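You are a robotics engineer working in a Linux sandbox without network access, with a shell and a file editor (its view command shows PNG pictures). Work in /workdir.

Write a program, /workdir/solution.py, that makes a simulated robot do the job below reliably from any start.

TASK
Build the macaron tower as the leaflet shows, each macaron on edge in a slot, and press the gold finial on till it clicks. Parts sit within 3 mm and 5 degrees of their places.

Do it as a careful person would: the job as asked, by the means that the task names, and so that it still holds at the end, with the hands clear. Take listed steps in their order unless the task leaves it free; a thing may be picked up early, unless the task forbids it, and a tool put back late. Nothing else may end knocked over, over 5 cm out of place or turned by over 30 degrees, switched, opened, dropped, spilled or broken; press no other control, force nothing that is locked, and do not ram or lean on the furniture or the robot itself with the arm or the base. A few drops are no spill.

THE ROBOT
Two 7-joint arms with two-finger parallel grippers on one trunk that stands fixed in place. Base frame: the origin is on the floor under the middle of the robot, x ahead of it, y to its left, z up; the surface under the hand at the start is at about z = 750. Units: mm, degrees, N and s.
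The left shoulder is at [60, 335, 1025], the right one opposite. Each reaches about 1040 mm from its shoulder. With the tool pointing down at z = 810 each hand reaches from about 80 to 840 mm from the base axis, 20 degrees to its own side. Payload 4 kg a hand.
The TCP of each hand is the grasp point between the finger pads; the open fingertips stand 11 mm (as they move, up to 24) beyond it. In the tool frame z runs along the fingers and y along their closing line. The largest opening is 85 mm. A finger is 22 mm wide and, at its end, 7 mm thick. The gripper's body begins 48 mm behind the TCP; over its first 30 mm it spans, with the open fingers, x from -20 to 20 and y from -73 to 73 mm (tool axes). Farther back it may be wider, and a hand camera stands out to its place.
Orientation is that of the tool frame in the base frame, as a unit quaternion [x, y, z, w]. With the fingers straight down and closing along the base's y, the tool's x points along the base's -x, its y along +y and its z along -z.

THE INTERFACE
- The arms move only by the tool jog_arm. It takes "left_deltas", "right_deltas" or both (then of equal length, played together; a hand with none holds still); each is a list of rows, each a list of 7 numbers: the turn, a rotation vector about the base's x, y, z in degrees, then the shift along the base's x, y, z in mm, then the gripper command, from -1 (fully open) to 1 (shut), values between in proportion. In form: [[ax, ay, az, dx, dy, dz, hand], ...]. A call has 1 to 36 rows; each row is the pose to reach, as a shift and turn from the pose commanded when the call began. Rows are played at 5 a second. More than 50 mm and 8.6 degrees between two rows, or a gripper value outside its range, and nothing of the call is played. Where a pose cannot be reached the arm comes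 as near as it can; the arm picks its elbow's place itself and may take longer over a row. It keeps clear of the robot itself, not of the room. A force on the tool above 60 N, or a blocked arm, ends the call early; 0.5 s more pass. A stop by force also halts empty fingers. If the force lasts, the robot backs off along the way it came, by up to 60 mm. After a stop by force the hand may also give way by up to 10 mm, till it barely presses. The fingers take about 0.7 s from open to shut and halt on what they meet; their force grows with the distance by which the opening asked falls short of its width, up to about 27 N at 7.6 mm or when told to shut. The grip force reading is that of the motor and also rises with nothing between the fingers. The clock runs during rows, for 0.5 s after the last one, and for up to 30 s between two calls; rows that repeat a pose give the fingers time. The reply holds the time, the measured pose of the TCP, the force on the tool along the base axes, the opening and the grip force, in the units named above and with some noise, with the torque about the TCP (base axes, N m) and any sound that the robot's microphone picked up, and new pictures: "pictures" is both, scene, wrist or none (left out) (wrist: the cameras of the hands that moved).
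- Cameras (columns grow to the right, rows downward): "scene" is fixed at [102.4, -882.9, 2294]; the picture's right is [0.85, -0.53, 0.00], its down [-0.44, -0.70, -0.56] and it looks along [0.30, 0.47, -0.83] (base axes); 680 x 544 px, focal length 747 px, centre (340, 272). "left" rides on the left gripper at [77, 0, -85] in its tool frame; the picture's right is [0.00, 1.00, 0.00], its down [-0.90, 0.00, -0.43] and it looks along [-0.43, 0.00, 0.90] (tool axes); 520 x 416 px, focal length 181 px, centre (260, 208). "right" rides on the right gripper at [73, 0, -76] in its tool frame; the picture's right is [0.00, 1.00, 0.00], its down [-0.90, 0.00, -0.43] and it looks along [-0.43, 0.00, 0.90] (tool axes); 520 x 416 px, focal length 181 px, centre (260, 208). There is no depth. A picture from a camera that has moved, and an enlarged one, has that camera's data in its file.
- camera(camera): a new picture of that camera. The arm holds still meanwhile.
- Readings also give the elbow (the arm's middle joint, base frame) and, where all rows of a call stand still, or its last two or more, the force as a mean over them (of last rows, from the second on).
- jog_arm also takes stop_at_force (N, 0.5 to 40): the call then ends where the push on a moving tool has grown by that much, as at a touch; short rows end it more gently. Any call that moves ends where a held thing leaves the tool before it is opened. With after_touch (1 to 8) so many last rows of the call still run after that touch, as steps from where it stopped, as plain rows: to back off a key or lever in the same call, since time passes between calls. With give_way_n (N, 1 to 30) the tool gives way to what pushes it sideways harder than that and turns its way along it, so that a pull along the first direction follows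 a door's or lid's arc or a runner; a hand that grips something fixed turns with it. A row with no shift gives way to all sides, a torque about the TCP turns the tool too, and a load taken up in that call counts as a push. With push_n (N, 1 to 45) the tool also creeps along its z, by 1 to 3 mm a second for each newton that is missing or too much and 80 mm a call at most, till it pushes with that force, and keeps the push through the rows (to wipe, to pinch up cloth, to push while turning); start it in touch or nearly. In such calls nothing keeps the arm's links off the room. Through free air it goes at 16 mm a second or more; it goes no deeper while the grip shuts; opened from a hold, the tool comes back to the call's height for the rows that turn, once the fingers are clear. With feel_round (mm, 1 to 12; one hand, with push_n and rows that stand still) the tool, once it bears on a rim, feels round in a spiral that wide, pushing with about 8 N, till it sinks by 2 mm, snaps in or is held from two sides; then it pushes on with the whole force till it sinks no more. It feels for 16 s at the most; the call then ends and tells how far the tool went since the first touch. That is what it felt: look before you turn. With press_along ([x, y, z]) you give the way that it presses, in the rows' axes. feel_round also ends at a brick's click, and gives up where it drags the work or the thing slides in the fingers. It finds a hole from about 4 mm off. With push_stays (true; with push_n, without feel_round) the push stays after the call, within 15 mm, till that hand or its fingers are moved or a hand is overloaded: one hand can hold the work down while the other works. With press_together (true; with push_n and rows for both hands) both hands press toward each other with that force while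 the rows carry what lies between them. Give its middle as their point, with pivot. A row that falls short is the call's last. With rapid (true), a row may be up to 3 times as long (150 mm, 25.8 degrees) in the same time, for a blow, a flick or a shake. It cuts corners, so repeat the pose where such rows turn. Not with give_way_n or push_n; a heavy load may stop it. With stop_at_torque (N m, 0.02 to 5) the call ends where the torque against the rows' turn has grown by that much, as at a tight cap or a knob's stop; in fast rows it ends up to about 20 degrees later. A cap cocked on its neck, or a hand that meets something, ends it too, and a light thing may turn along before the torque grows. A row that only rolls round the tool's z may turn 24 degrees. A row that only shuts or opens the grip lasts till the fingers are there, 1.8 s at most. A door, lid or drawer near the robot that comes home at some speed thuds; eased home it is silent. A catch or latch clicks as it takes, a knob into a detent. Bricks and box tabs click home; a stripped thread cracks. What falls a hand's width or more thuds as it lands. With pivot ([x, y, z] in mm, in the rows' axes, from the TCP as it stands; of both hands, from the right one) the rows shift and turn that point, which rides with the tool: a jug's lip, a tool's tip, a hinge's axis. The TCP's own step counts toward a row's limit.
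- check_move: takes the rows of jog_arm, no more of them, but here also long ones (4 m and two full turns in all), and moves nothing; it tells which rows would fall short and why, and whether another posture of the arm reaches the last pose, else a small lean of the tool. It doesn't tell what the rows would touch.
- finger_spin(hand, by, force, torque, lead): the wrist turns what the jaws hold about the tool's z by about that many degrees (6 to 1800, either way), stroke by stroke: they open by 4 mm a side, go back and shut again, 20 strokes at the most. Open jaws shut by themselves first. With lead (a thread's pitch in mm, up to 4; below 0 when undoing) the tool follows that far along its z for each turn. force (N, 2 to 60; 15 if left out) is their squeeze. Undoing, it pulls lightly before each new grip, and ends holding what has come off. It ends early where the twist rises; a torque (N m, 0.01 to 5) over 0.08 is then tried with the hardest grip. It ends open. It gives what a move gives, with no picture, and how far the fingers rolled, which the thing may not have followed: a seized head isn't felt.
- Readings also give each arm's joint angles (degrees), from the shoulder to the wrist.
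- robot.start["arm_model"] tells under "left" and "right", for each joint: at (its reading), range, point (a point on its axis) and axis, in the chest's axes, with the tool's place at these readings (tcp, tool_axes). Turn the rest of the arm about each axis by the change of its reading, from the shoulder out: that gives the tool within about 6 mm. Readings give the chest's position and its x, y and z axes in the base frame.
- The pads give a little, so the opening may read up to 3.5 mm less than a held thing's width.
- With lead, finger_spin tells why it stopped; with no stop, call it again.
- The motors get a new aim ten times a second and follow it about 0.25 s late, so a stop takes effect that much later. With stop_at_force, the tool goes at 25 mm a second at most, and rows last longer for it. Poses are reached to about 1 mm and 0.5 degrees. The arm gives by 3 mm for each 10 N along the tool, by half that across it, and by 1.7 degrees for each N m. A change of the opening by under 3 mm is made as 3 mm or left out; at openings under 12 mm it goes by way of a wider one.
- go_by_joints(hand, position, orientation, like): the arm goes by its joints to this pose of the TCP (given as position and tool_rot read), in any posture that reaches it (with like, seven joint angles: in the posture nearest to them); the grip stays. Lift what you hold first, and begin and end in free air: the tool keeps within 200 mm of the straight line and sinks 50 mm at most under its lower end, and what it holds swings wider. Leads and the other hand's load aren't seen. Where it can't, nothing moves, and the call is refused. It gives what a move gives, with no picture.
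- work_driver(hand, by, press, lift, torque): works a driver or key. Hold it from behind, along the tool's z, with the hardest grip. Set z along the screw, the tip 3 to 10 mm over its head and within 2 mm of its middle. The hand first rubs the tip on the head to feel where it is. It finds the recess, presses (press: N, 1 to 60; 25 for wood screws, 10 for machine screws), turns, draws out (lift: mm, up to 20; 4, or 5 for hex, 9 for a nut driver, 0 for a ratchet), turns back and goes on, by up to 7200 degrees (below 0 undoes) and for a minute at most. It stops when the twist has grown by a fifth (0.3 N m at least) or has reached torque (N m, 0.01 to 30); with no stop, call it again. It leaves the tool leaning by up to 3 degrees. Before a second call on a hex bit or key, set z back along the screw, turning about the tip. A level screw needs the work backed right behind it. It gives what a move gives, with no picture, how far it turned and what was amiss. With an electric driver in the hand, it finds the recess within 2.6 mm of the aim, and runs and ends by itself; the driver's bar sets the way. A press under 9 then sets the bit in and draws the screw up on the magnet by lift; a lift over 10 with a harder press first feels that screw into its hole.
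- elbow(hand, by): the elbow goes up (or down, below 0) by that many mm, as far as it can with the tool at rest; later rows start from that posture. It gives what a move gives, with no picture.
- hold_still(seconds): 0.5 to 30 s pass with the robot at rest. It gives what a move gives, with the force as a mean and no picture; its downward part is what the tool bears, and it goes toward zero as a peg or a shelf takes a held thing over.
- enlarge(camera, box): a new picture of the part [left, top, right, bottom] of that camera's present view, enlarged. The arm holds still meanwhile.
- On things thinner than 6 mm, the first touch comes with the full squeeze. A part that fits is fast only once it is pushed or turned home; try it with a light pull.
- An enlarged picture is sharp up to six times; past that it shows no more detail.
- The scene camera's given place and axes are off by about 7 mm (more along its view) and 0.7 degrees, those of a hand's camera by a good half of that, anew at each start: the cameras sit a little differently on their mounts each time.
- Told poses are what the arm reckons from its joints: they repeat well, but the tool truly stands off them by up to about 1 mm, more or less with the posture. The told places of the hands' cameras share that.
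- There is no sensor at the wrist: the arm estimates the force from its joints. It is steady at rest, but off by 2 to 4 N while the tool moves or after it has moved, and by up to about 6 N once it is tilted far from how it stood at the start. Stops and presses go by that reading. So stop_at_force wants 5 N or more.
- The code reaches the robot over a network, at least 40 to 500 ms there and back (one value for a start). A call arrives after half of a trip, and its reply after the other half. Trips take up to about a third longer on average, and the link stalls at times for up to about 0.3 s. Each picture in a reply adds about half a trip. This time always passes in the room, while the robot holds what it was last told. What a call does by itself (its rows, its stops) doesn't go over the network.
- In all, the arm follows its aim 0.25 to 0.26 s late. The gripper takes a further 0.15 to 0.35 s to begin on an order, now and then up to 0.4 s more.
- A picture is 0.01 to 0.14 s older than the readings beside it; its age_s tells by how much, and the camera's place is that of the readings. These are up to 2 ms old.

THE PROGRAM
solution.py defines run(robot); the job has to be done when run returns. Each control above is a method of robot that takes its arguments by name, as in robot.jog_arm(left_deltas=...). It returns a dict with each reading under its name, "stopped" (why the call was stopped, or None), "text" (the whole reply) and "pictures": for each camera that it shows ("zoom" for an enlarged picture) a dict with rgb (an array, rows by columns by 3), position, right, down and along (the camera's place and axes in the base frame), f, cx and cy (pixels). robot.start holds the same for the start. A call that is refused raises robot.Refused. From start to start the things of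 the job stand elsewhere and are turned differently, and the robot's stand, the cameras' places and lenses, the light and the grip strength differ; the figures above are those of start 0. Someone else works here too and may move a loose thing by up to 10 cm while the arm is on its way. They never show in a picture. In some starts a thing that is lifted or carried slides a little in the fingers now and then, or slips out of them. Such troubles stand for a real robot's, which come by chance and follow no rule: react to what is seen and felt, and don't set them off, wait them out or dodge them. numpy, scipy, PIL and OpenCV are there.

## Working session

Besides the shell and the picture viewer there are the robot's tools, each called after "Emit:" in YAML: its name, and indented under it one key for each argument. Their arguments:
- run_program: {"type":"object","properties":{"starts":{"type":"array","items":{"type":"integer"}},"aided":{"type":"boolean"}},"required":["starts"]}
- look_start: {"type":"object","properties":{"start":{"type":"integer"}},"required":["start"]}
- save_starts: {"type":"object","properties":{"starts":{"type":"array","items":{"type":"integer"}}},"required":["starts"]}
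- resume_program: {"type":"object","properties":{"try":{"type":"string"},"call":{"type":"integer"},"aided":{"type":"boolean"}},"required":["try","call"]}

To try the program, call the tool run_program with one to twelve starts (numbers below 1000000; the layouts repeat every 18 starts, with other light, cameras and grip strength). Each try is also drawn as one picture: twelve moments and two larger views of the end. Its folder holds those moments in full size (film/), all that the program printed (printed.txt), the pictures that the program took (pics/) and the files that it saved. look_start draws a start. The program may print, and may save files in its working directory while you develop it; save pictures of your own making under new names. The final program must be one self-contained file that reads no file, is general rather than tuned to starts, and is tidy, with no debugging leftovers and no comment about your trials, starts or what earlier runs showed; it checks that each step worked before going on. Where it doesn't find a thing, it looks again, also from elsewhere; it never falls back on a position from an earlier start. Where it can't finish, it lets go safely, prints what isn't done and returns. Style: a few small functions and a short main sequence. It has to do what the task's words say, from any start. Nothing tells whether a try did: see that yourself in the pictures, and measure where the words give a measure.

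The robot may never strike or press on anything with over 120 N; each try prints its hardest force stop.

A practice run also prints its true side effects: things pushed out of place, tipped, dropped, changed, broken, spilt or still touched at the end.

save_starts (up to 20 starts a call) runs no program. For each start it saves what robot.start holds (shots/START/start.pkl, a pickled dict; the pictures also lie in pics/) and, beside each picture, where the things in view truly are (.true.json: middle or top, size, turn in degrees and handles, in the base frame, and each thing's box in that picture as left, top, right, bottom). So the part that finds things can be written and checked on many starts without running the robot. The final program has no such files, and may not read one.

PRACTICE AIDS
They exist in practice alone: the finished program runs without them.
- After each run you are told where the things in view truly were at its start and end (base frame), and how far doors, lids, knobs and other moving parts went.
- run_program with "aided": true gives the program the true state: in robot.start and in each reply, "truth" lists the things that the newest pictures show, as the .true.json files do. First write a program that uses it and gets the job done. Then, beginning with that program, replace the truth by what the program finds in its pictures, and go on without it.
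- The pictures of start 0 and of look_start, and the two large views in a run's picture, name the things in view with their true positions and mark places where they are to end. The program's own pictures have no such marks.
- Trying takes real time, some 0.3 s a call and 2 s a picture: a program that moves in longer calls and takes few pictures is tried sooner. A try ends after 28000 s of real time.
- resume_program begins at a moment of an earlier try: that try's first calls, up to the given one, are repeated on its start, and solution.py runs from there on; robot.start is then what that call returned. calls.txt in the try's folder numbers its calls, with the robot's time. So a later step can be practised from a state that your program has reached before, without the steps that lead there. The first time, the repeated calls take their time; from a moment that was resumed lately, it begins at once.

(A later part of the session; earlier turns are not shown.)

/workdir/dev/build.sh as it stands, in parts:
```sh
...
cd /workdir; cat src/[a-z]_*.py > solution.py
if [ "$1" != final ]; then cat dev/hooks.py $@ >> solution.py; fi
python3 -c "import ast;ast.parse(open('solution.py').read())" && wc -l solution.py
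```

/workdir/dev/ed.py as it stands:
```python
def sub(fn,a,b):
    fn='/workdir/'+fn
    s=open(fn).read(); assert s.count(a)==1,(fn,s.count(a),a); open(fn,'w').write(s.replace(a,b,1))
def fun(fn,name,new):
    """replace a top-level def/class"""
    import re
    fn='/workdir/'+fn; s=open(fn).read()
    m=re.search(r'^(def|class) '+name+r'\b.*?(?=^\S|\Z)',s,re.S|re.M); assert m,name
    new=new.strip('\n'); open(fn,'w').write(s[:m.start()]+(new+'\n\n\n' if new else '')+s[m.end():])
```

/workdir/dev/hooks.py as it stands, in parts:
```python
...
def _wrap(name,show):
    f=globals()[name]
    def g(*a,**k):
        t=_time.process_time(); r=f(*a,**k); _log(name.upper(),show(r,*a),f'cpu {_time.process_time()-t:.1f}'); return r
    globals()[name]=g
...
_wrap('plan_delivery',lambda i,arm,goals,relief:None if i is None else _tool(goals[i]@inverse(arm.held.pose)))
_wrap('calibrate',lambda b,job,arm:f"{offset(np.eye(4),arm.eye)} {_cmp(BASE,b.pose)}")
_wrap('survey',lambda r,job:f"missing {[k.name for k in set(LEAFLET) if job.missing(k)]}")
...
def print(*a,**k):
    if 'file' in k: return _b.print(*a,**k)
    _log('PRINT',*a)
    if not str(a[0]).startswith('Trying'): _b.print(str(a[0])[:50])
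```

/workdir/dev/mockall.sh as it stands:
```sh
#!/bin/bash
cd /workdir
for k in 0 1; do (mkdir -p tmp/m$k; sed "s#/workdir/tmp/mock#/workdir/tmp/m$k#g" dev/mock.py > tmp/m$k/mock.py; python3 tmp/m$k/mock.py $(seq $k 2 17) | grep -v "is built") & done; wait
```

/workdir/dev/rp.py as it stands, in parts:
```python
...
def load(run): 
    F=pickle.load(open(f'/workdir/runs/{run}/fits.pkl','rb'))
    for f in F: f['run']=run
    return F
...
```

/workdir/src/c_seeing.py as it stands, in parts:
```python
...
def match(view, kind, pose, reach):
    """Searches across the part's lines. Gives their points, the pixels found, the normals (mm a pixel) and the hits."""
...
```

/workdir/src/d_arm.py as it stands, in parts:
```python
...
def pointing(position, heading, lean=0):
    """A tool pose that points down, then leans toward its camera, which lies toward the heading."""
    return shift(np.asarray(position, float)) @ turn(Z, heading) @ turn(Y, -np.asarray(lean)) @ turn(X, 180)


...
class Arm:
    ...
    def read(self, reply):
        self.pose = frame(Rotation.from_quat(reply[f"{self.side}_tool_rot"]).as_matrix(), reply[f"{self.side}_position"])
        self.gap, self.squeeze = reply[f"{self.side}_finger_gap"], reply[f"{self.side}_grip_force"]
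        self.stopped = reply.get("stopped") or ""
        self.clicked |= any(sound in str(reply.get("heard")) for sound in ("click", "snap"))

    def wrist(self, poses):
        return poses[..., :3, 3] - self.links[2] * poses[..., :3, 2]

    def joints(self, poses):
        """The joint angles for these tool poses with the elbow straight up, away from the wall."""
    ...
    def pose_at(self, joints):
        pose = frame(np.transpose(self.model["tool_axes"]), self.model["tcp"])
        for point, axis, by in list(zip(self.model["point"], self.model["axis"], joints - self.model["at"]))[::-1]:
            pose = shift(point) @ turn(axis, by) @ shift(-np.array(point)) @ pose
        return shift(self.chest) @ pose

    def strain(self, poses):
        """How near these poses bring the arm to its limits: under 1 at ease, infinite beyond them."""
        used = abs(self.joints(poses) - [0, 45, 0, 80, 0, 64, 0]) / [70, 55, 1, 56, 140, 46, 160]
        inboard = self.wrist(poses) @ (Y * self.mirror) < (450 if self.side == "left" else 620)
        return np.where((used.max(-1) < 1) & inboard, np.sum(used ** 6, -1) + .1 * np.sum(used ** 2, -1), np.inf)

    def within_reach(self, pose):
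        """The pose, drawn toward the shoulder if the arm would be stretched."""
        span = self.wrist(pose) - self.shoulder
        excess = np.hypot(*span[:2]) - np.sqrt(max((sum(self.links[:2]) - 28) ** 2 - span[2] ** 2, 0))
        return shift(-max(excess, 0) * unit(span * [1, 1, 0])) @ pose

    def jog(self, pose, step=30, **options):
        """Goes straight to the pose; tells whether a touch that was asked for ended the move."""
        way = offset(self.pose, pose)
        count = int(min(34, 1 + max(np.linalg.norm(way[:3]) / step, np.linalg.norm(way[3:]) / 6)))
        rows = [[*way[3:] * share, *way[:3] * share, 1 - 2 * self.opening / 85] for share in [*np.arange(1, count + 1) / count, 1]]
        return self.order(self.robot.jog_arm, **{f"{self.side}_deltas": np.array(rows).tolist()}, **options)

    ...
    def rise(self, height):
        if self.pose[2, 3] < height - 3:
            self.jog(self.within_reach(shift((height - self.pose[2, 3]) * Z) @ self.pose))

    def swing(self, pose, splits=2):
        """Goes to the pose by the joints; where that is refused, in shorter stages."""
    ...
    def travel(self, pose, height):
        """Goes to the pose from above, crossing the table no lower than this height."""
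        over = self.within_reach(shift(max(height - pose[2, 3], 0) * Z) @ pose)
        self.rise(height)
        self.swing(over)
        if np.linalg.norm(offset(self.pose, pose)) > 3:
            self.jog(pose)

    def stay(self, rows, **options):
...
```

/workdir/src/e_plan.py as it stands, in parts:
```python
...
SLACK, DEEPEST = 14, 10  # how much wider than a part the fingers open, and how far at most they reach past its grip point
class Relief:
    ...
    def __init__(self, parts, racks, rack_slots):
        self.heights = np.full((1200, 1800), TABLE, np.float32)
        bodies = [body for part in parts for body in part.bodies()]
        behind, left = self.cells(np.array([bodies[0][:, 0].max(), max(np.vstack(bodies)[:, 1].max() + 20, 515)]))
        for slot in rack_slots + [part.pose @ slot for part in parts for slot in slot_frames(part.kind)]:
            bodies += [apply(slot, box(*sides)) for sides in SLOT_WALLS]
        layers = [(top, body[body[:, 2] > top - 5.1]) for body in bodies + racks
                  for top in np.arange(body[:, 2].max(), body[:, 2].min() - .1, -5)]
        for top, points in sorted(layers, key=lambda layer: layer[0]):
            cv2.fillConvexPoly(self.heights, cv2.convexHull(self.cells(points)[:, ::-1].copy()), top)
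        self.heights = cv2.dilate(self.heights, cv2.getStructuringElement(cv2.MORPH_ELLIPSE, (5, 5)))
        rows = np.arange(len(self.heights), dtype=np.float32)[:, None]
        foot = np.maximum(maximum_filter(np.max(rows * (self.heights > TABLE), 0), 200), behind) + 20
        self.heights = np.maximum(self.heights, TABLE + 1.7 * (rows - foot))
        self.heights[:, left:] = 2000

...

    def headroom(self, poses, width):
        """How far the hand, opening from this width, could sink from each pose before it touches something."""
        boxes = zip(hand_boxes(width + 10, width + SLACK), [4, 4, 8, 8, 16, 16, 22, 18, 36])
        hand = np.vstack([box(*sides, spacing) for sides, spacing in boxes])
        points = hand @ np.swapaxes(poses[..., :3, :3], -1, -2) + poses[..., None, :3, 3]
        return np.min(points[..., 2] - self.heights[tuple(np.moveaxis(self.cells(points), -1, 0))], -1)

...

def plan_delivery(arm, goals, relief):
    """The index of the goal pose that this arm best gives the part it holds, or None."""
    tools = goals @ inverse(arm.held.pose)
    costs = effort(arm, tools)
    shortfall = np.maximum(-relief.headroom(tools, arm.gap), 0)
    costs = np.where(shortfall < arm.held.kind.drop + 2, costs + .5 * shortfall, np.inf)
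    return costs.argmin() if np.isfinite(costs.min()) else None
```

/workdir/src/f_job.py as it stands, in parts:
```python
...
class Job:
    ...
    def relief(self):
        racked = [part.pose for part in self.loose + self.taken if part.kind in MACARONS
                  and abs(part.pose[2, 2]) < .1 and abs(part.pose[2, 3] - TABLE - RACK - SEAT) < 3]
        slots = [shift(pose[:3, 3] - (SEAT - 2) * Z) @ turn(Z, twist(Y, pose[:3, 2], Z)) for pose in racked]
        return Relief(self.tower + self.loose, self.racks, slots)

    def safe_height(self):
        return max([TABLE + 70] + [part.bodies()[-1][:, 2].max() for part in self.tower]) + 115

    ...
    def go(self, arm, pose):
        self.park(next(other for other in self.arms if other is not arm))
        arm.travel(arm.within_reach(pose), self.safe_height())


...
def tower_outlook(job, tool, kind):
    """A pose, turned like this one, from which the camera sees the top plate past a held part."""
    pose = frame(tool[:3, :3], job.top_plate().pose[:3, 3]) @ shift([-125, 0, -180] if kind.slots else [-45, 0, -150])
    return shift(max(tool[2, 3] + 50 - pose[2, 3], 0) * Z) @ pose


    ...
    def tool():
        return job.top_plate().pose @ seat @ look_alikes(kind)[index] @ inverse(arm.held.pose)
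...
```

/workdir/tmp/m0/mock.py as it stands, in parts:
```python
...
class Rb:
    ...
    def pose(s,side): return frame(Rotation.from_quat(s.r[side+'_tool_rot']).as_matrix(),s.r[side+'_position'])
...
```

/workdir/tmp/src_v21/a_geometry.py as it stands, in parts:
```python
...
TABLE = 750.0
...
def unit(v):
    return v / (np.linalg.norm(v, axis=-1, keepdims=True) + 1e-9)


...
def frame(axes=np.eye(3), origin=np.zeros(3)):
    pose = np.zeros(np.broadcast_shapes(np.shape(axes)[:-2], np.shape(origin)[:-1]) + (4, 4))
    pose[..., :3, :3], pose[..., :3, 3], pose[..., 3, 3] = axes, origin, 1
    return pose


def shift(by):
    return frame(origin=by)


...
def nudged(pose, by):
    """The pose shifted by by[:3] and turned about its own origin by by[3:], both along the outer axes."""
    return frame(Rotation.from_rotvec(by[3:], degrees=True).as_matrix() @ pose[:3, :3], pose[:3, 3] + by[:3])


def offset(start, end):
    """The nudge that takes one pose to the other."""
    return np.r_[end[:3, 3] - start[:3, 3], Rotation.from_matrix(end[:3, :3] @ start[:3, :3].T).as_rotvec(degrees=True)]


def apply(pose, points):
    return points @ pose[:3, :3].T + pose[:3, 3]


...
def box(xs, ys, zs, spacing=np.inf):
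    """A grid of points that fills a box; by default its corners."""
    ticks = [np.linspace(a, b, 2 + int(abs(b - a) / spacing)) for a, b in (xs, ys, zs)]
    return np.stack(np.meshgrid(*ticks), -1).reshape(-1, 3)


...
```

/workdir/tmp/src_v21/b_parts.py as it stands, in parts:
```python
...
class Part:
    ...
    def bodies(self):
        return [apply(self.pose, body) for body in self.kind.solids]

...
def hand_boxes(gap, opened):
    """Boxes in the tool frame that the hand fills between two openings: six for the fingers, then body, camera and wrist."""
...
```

```bash
cd /workdir && for r in 035_start64:697 035_start62:182; do IFS=: read d n <<< "$r"; grep -B1 -E "go_ .*left the tool" runs/$d/log.txt | grep -E "#[0-9]+     " | cut -c1-140; m=$(grep -E "go_ .*left the tool" runs/$d/log.txt | awk '{print substr($2,2)}'); grep -E "^$m " runs/$d/calls.txt | cut -c1-400; done; python3 - <<'EOF'
import pickle,numpy as np
s=pickle.load(open('/workdir/shots/0/start.pkl','rb')); m=s['arm_model']['left']; print(m['range']); p=np.array(m['point']); print(np.linalg.norm(p[5]-m['tcp']))
EOF
```

```text
864s #696     jog l [ 438.4 -227.2 1047.2] F [2.5, 0.1, 0.1] gap 30.8 38.6 q [ 70  52   3  32  28  93 -84] elb 18    
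865s #697     go_ l [ 449.9 -201.4 1030.6] F [5.2, -0.3, -1.7] gap 22.4 0.1 q [ 66  49   2  40  25  89 -86] elb 41  stopped (left hand): the
697 865.4 s camera
[[-175.0, 175.0], [-126.0, 126.0], [-175.0, 175.0], [2.0, 145.0], [-175.0, 175.0], [-117.0, 117.0], [-175.0, 175.0]]
309.5000161550884
```

```bash
cd /workdir && grep -h REFUSED runs/035*/log.txt | cut -c1-260 | head -3; cat > tmp/p1.py <<'EOF'
import sys,pickle,glob,re
import numpy as np
for f in sorted(glob.glob('/workdir/src/[a-e]_*.py')): exec(compile(open(f).read(),f,'exec'))
np.set_printoptions(suppress=True,precision=0,linewidth=200)
class R: start=pickle.load(open('/workdir/shots/0/start.pkl','rb'))
A={s[0]:Arm(R,s) for s in('left','right')}
def dev(a,q0,q1):
    P=np.array([a.pose_at(q)[:3,3] for q in np.linspace(q0,q1,21)]); d=unit(P[-1]-P[0]); t=np.clip((P-P[0])@d,0,np.linalg.norm(P[-1]-P[0]))
    return np.linalg.norm(P-P[0]-t[:,None]*d,axis=1).max(),min(P[0,2],P[-1,2])-P[:,2].min(),P
ok=[];no=[];md=[]
for fn in glob.glob('/workdir/runs/035*/log.txt'):
    last={}; pend=None
    for l in open(fn):
        m=re.match(r'\d+s #\d+ +(jog|go_) (\w) .* q \[([^]]*)\]',l)
        if m:
            s=m.group(2); q=np.array(m.group(3).split(),float)
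            if pend is not None: no.append(dev(A[s],last[s],pend)[:2]); pend=None
            if m.group(1)=='go_' and s in last and 'stopped' not in l:
                d=dev(A[s],last[s],q); ok.append(d[:2])
                if len(md)<500:
                    a=A[s]; e=dev(a,a.joints(a.pose_at(last[s])),a.joints(a.pose_at(q))); md.append([np.linalg.norm((e[2]-d[2])[:,:2],axis=1).max(),(e[2]-d[2])[:,2].max()])
            last[s]=q
        m=re.search(r"REFUSED.*'like': array\(\[([^]]*)\]",l)
        if m and pend is None: pend=np.array(m.group(1).split(','),float)
print('accepted',len(ok),np.percentile(ok,[50,90,99,100],axis=0).T); print('refused',np.array(no).T); print('model path error xy, z',np.percentile(md,[50,90,99,100],axis=0).T)
EOF
python3 tmp/p1.py
```

```text
787s #511 REFUSED go_by_joints it found no way there; nothing moved {'position': array([ 407., -252.,  983.]), 'like': array([56., 52.,  0., 38., -8., 85., 54.])}
790s #513 REFUSED go_by_joints it found no way there; nothing moved {'position': array([ 407., -252.,  983.]), 'like': array([56., 52.,  0., 38., -8., 85., 54.])}
793s #515 REFUSED go_by_joints it found no way there; nothing moved {'position': array([ 407., -252.,  983.]), 'like': array([56., 52.,  0., 38., -8., 85., 54.])}
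accepted 1161 [[ 20.  57.  84. 148.]
 [  0.   2.  16.  81.]]
refused [[136.  38.  10.  39.   7.   2.   0.  29.   7.   2.   0.  35.   9.  24.   6.   2.   5.   3.   1.  41.]
 [  0.   0.   0.   0.   0.   0.   0.  27.   0.   0.   0.  32.   0.  15.   0.   0.   0.   0.   0.  37.]]
model path error xy, z [[ 1.  2.  5.  8.]
 [-0.  0.  1.  2.]]
```

```bash
cd /workdir && cat > tmp/p2.py <<'EOF'
src=open('/workdir/tmp/p1.py').read(); exec(src[:src.index('ok=[]')])
np.set_printoptions(precision=2)
q0=np.array([70,52,3,32,28,93,-84.]); q=np.array([66,49,2,40,25,89,-86.]); q1=A['l'].joints(pointing([452,5,1047],60,-55)); print(q1,(q-q0),(q1-q0)*.09)
for fn in glob.glob('/workdir/runs/035*/log.txt'):
    last={}
    for l in open(fn):
        m=re.match(r'\d+s #\d+ +(jog|go_) (\w) .* q \[([^]]*)\]',l)
        if m:
            s=m.group(2); q=np.array(m.group(3).split(),float)
            if m.group(1)=='go_' and s in last and dev(A[s],last[s][0],q)[1]>35: print(fn[14:25],dev(A[s],last[s][0],q)[:2],'\n',last[s][1][:130],'\n',l[:130])
            last[s]=q,l.strip()
EOF
python3 tmp/p2.py | head -20
```

```text
[ 11.5   36.12   0.    80.4  -50.99  88.66 -58.08] [-4. -3. -1.  8. -3. -4. -2.] [-5.27 -1.43 -0.27  4.36 -7.11 -0.39  2.33]
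035_start56 (np.float64(81.59103362385738), np.float64(80.70881664622232)) 
 1091s #703     jog r [ 512.3   12.8 1046.4] F [0.8, 0.7, 1.6] gap 31.3 26.4 q [  61   40    3   66   43   87 -108] elb -95 
 1097s #704     go_ r [ 677.9  -11.8 1047.5] F [0.8, 0.1, -1.0] gap 30.8 32.2 q [  12   41   -1   59  -38   66 -104] elb -278    

035_start62 (np.float64(103.90705064403414), np.float64(69.12980373930236)) 
 597s #393     jog l [515.9  61.2 935.8] F [-1.5, 1.8, 4.8] gap 40.4 2.4 q [ 12  52  -2  60 -30  94 -50] elb 269 
 603s #394     go_ l [564.    9.1 934.8] F [3.4, 3.7, -0.6] gap 40.4 2.4 q [  53   36    1   99   67   47 -110] elb 135    

035_start62 (np.float64(83.53704282625614), np.float64(69.21752541620765)) 
 1446s #922     jog l [ 402.8   75.3 1047.3] F [0.8, 3.7, -0.4] gap 31.2 21.1 q [  64   30    2   83   37   94 -128] elb 140 
 1452s #923     go_ l [ 693.8   92.5 1047.7] F [0.1, 0.1, 4.5] gap 31.2 21.1 q [   4   44   -2   54  -37   75 -100] elb 315    

035_start59 (np.float64(90.25835134098264), np.float64(80.27893304980512)) 
 846s #686     jog r [ 624.7 -357.9 1047.3] F [-1.0, -0.5, -2.4] gap 30.4 34.8 q [  19   41    0   64   44   90 -111] elb -243 
 851s #687     go_ r [ 644.   -61.2 1047.1] F [1.0, 0.0, 2.4] gap 30.4 35.0 q [  7  39   0  63 -41  73 -90] elb -305    

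035_start63 (np.float64(80.22285536076446), np.float64(75.44210684328141)) 
 851s #707     jog l [ 419.5   10.9 1047.8] F [-0.3, 2.3, 0.9] gap 31.4 34.6 q [  70   29    2   85   43   84 -118] elb 138 
 856s #708     go_ l [ 604.4   47.8 1046.8] F [-1.2, -1.5, 0.2] gap 31.4 34.7 q [  8  39   0  63 -40  79 -84] elb 296    
```

```bash
cd /workdir && cat > tmp/e.py <<'EOF'
exec(open('/workdir/dev/ed.py').read())
sub('src/a_geometry.py','''def apply(pose, points):''','''def raised(pose, height):
    return shift(max(height - pose[2, 3], 0) * Z) @ pose


def apply(pose, points):''')
sub('src/d_arm.py','''            self.jog(self.within_reach(shift((height - self.pose[2, 3]) * Z) @ self.pose))
''','''            self.jog(self.within_reach(raised(self.pose, height)))
''')
sub('src/d_arm.py','''        over = self.within_reach(shift(max(height - pose[2, 3], 0) * Z) @ pose)
        self.rise(height)
        self.swing(over)
        if np.linalg.norm(offset(self.pose, pose)) > 3:
            self.jog(pose)
''','''        self.rise(height)
        self.swing(self.within_reach(raised(pose, height)))
        if not self.is_at(pose):
            self.jog(pose)
''')
sub('src/d_arm.py','''    def wrist(self, poses):''','''    def is_at(self, pose):
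        return np.linalg.norm(offset(self.pose, pose)) < 3

    def wrist(self, poses):''')
sub('src/e_plan.py','''    def headroom(self, poses, width):
        """How far the hand, opening from this width, could sink from each pose before it touches something."""
        boxes = zip(hand_boxes(width + 10, width + SLACK), [4, 4, 8, 8, 16, 16, 22, 18, 36])
        hand = np.vstack([box(*sides, spacing) for sides, spacing in boxes])
        points''','''    def widen(self, margin):
        self.heights = cv2.dilate(self.heights, np.ones((2 * margin + 1,) * 2))

    def headroom(self, poses, width, load=()):
        """How far the hand, opening from this width, could sink from each pose before it or its load touches something."""
        boxes = zip(hand_boxes(width + 10, width + SLACK), [4, 4, 8, 8, 16, 16, 22, 18, 36])
        hand = np.vstack([*(box(*sides, spacing) for sides, spacing in boxes), *load])
        points''')
open('/workdir/src/e_plan.py','a').write('')
sub('src/e_plan.py','''def plan_delivery(arm, goals, relief):''','''def plan_carry(arm, pose, relief, ceiling):
    """The poses between which this arm carries its part straight and low, so that a slip does least harm; or none."""
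    relief.widen(20)
    load = [*arm.held.bodies(), box((-60, 60), (-60, 60), (-360, -200), 30)]  # the wrist counts too
    for height in np.arange(TABLE + 110, ceiling, 15):
        start, end = raised(arm.pose, height), raised(pose, height)
        way = np.array([nudged(start, share * offset(start, end)) for share in np.linspace(0, 1, 40)])
        if np.isfinite(arm.strain(way)).all() and relief.headroom(way, arm.gap, load).min() > 20:
            return [start, end, pose]
    return []


def plan_delivery(arm, goals, relief):''')
sub('src/f_job.py','''        arm.travel(arm.within_reach(pose), self.safe_height())
''','''        pose = arm.within_reach(pose)
        for stop in plan_carry(arm, pose, self.relief(), self.safe_height()) if arm.held else []:
            if not arm.is_at(stop):
                arm.jog(stop)
        if not arm.is_at(pose):
            arm.travel(pose, self.safe_height())
''')
sub('src/f_job.py','''    return shift(max(tool[2, 3] + 50 - pose[2, 3], 0) * Z) @ pose
''','''    return raised(pose, tool[2, 3] + 50)
''')
sub('dev/hooks.py',"_wrap('calibrate'","_wrap('plan_carry',lambda r,arm,pose,relief,c:f\"{arm.held.kind.name[:6]} from {arm.pose[2,3]:.0f} \"+(f\"low {r[0][2,3]:.0f} {r[1][2,3]:.0f} turn {np.linalg.norm(offset(r[0],r[1])[3:]):.0f}\" if r else 'HIGH')+f' safe {c:.0f}')\n_wrap('calibrate'")
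EOF
python3 tmp/e.py && dev/build.sh && python3 dev/mock.py 10 && grep PLAN_CARRY tmp/mock/log.txt | cut -c1-100; python3 dev/mock.py 6 && grep PLAN_CARRY tmp/mock/log.txt | cut -c1-100
```

```text
1224 solution.py
The tower is built.
10 calls 598 picks 18 troubles 0 
0s #20 PLAN_CARRY purple from 847 low 860 910 turn 20 safe 935 cpu 0.0
0s #52 PLAN_CARRY purple from 847 low 860 904 turn 91 safe 935 cpu 0.0
0s #85 PLAN_CARRY purple from 847 low 860 897 turn 72 safe 935 cpu 0.0
0s #119 PLAN_CARRY purple from 847 low 860 890 turn 58 safe 935 cpu 0.0
0s #153 PLAN_CARRY purple from 847 low 860 881 turn 43 safe 935 cpu 0.0
0s #186 PLAN_CARRY column from 834 HIGH safe 935 cpu 0.0
0s #216 PLAN_CARRY large  from 847 HIGH safe 952 cpu 0.1
0s #249 PLAN_CARRY teal m from 847 low 860 961 turn 15 safe 976 cpu 0.0
0s #282 PLAN_CARRY teal m from 847 low 860 954 turn 28 safe 984 cpu 0.0
0s #315 PLAN_CARRY teal m from 847 low 860 954 turn 91 safe 984 cpu 0.0
0s #348 PLAN_CARRY teal m from 847 low 860 954 turn 110 safe 984 cpu 0.0
0s #380 PLAN_CARRY column from 833 HIGH safe 984 cpu 0.0
0s #410 PLAN_CARRY small  from 847 low 995 995 turn 49 safe 1016 cpu 0.1
0s #443 PLAN_CARRY white  from 847 low 860 1025 turn 24 safe 1040 cpu 0.0
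0s #476 PLAN_CARRY white  from 847 low 860 1009 turn 64 safe 1048 cpu 0.0
0s #509 PLAN_CARRY white  from 819 low 860 860 turn 159 safe 1048 cpu 0.0
0s #533 PLAN_CARRY white  from 835 low 860 1018 turn 98 safe 1048 cpu 0.0
0s #565 PLAN_CARRY finial from 820 low 875 1036 turn 106 safe 1048 cpu 0.0
The tower is built.
6 calls 592 picks 18 troubles 0 
0s #19 PLAN_CARRY purple from 847 low 860 910 turn 75 safe 935 cpu 0.0
0s #52 PLAN_CARRY purple from 847 low 860 914 turn 55 safe 935 cpu 0.0
0s #84 PLAN_CARRY purple from 848 low 860 914 turn 18 safe 935 cpu 0.0
0s #116 PLAN_CARRY purple from 847 low 875 897 turn 24 safe 935 cpu 0.0
0s #150 PLAN_CARRY purple from 847 low 860 890 turn 44 safe 935 cpu 0.0
0s #183 PLAN_CARRY column from 835 low 860 910 turn 57 safe 935 cpu 0.0
0s #213 PLAN_CARRY large  from 846 HIGH safe 952 cpu 0.1
0s #245 PLAN_CARRY teal m from 847 low 860 974 turn 73 safe 976 cpu 0.0
0s #278 PLAN_CARRY teal m from 847 low 860 961 turn 94 safe 984 cpu 0.0
0s #310 PLAN_CARRY teal m from 847 low 860 974 turn 6 safe 984 cpu 0.0
0s #343 PLAN_CARRY teal m from 847 low 860 961 turn 23 safe 984 cpu 0.0
0s #375 PLAN_CARRY column from 833 low 860 983 turn 92 safe 984 cpu 0.0
0s #405 PLAN_CARRY small  from 846 low 920 989 turn 3 safe 1016 cpu 0.0
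0s #437 PLAN_CARRY white  from 847 low 860 1038 turn 18 safe 1040 cpu 0.0
0s #470 PLAN_CARRY white  from 847 low 860 1018 turn 66 safe 1048 cpu 0.0
0s #503 PLAN_CARRY white  from 820 low 905 905 turn 90 safe 1048 cpu 0.0
0s #526 PLAN_CARRY white  from 833 low 905 1032 turn 34 safe 1048 cpu 0.0
0s #558 PLAN_CARRY finial from 820 HIGH safe 1048 cpu 0.1
```

```bash
cd /workdir && cat > tmp/e.py <<'EOF'
exec(open('/workdir/dev/ed.py').read())
sub('src/e_plan.py','''        self.heights = cv2.dilate(self.heights, np.ones((2 * margin + 1,) * 2))
''','''        self.heights[:, :self.wall] = cv2.dilate(self.heights[:, :self.wall], np.ones((2 * margin + 1,) * 2))
''')
sub('src/e_plan.py','behind, left = self.cells','behind, self.wall = self.cells')
sub('src/e_plan.py','self.heights[:, left:] = 2000','self.heights[:, self.wall:] = 2000')
EOF
python3 tmp/e.py; cat > tmp/why.py <<'EOF'

_pc=plan_carry
def plan_carry(arm,pose,relief,c):
    r=_pc(arm,pose,relief,c)
    if not r:
        load=[*arm.held.bodies(), box((-60, 60), (-60, 60), (-360, -200), 30)]
        s,e=raised(arm.pose,c-10),raised(pose,c-10); way=np.array([nudged(s,k*offset(s,e)) for k in np.linspace(0,1,40)]); st=arm.strain(way); h=relief.headroom(way,arm.gap,load); q=arm.joints(way)
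        bad=np.where(~np.isfinite(st))[0]
        _b.print('HIGH',arm.held.kind.name[:6],'strain',(bad.min(),bad.max(),q[bad[len(bad)//2]].round().astype(int).tolist()) if len(bad) else '','room',int(h.min()),h.argmin())
    return r
EOF
dev/build.sh tmp/why.py; dev/mockall.sh | sed 's/np.int64//g' | cut -c1-120
```

```text
1234 solution.py
HIGH large  strain  room -337 0
HIGH small  strain  room -141 0
HIGH white  strain ((21), (30), [7, 30, 0, 83, -37, 88, 177]) room 229 24
HIGH finial strain ((8), (18), [8, 31, 0, 79, -32, 92, -179]) room 50 35
1 calls 591 picks 18 troubles 0 
HIGH large  strain  room -258 0
HIGH white  strain ((20), (29), [14, 32, 0, 80, -41, 87, 179]) room 143 15
3 calls 607 picks 19 troubles 0 
HIGH large  strain  room -100 0
5 calls 590 picks 18 troubles 0 
HIGH large  strain  room -153 0
HIGH small  strain ((0), (2), [-4, 64, 0, 9, 0, 92, 0]) room -109 0
HIGH finial strain ((0), (19), [33, 33, 0, 66, -21, 88, 175]) room 179 39
7 calls 610 picks 19 troubles 0 
HIGH large  strain  room -291 0
HIGH small  strain  room -37 0
HIGH white  strain ((19), (27), [16, 32, 0, 78, -36, 90, 180]) room 102 35
9 calls 588 picks 18 troubles 0 
HIGH column strain ((22), (27), [16, 36, 0, 84, -2, 35, -175]) room 82 36
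HIGH large  strain  room -105 0
HIGH column strain ((14), (21), [6, 37, 0, 75, -1, 38, -179]) room 72 31
HIGH small  strain  room -33 0
11 calls 597 picks 18 troubles 0 
HIGH column strain ((18), (24), [8, 39, 0, 78, 0, 37, -180]) room 82 29
13 calls 617 picks 19 troubles 0 
HIGH large  strain  room -128 0
HIGH small  strain ((0), (1), [-5, 60, 0, 16, -2, 88, 7]) room -114 0
HIGH finial strain ((0), (19), [15, 43, 0, 54, -25, 104, 173]) room 49 34
15 calls 594 picks 18 troubles 0 
HIGH large  strain  room -47 0
HIGH small  strain ((0), (0), [-5, 58, 0, 21, 0, 91, 1]) room -8 0
17 calls 611 picks 19 troubles 0 
HIGH large  strain  room -48 0
0 calls 613 picks 19 troubles 0 
HIGH large  strain  room -75 0
HIGH small  strain  room -21 0
2 calls 610 picks 19 troubles 0 
HIGH large  strain  room -214 0
HIGH small  strain ((0), (3), [1, 60, 0, 15, 0, 94, -1]) room -119 0
HIGH white  strain ((20), (29), [16, 29, 0, 86, -42, 83, 179]) room 123 33
4 calls 615 picks 19 troubles 0 
HIGH large  strain  room -42 0
HIGH finial strain ((15), (24), [20, 35, 0, 67, -33, 78, -178]) room 50 30
6 calls 592 picks 18 troubles 0 
HIGH large  strain  room -1108 0
HIGH small  strain  room -53 0
HIGH finial strain ((7), (15), [8, 36, 0, 69, -31, 95, -180]) room 224 38
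8 calls 612 picks 19 troubles 0 
HIGH column strain ((11), (31), [6, 74, 0, 2, -9, 122, -28]) room 81 27
HIGH large  strain  room -22 0
HIGH column strain ((25), (29), [20, 31, 0, 85, -2, 34, -177]) room 72 32
10 calls 598 picks 18 troubles 0 
HIGH large  strain ((0), (0), [4, 63, 0, 24, 0, 73, 0]) room -165 0
HIGH small  strain ((0), (2), [1, 61, 0, 15, -4, 84, 12]) room -67 0
12 calls 595 picks 18 troubles 0 
HIGH large  strain  room -11 0
HIGH small  strain ((0), (0), [4, 61, 0, 19, -9, 77, 23]) room -31 0
HIGH white  strain ((22), (39), [24, 51, 0, 43, -31, 116, 160]) room 187 39
HIGH finial strain ((0), (20), [30, 32, 0, 68, -22, 78, 172]) room 179 0
14 calls 608 picks 19 troubles 0 
HIGH column strain ((0), (0), [-13, 39, 0, 74, 14, 74, 59]) room 81 28
HIGH large  strain  room -1109 0
HIGH small  strain  room -2 0
HIGH white  strain ((20), (39), [18, 48, 0, 51, -32, 111, 154]) room 237 2
HIGH finial strain ((11), (20), [2, 27, 0, 86, -41, 77, -179]) room 50 33
16 calls 587 picks 18 troubles 0 
```

```bash
cd /workdir && cat > tmp/e.py <<'EOF'
exec(open('/workdir/dev/ed.py').read())
fun('src/e_plan.py','plan_carry','''
def plan_carry(arm, pose, relief, ceiling):
    """Stops by which this arm carries its part to the pose straight and low, so that a slip does least harm; or none."""
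    relief.widen(20)
    load = [*arm.held.bodies(), box((-60, 60), (-60, 60), (-360, -200), 30)]  # the wrist counts too
    for height in np.arange(TABLE + 110, ceiling, 15):
        start, end = raised(arm.pose, height), raised(pose, height)
        halfway = arm.pose_at((arm.joints(start) + arm.joints(end)) / 2)  # for when the wrist must turn the long way round
        for stops in [start, end], [start, frame(halfway[:3, :3], (start + end)[:3, 3] / 2), end]:
            way = np.array([nudged(a, share * offset(a, b)) for a, b in zip(stops, stops[1:]) for share in np.linspace(0, 1, 30)])
            if np.isfinite(arm.strain(way)).all() and relief.headroom(way, arm.gap, load).min() > 20:
                return stops + [pose]
    return []
''')
sub('dev/hooks.py',"turn {np.linalg.norm(offset(r[0],r[1])[3:]):.0f}","stops {len(r)} turn {np.linalg.norm(offset(r[0],r[1])[3:]):.0f}")
EOF
python3 tmp/e.py; dev/build.sh tmp/why.py; dev/mockall.sh | sed 's/np.int64//g' | grep -vE "large|small" | cut -c1-120; dev/build.sh; rm -rf tmp/src_v22; cp -r src tmp/src_v22
```

```text
1236 solution.py
0 calls 613 picks 19 troubles 0 
2 calls 610 picks 19 troubles 0 
4 calls 616 picks 19 troubles 0 
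6 calls 592 picks 18 troubles 0 
8 calls 612 picks 19 troubles 0 
10 calls 599 picks 18 troubles 0 
12 calls 595 picks 18 troubles 0 
14 calls 610 picks 19 troubles 0 
HIGH column strain ((0), (0), [-13, 39, 0, 74, 14, 74, 59]) room 81 28
16 calls 588 picks 18 troubles 0 
1 calls 592 picks 18 troubles 0 
3 calls 608 picks 19 troubles 0 
5 calls 590 picks 18 troubles 0 
7 calls 611 picks 19 troubles 0 
9 calls 589 picks 18 troubles 0 
11 calls 599 picks 18 troubles 0 
13 calls 618 picks 19 troubles 0 
15 calls 594 picks 18 troubles 0 
17 calls 611 picks 19 troubles 0 
1226 solution.py
```

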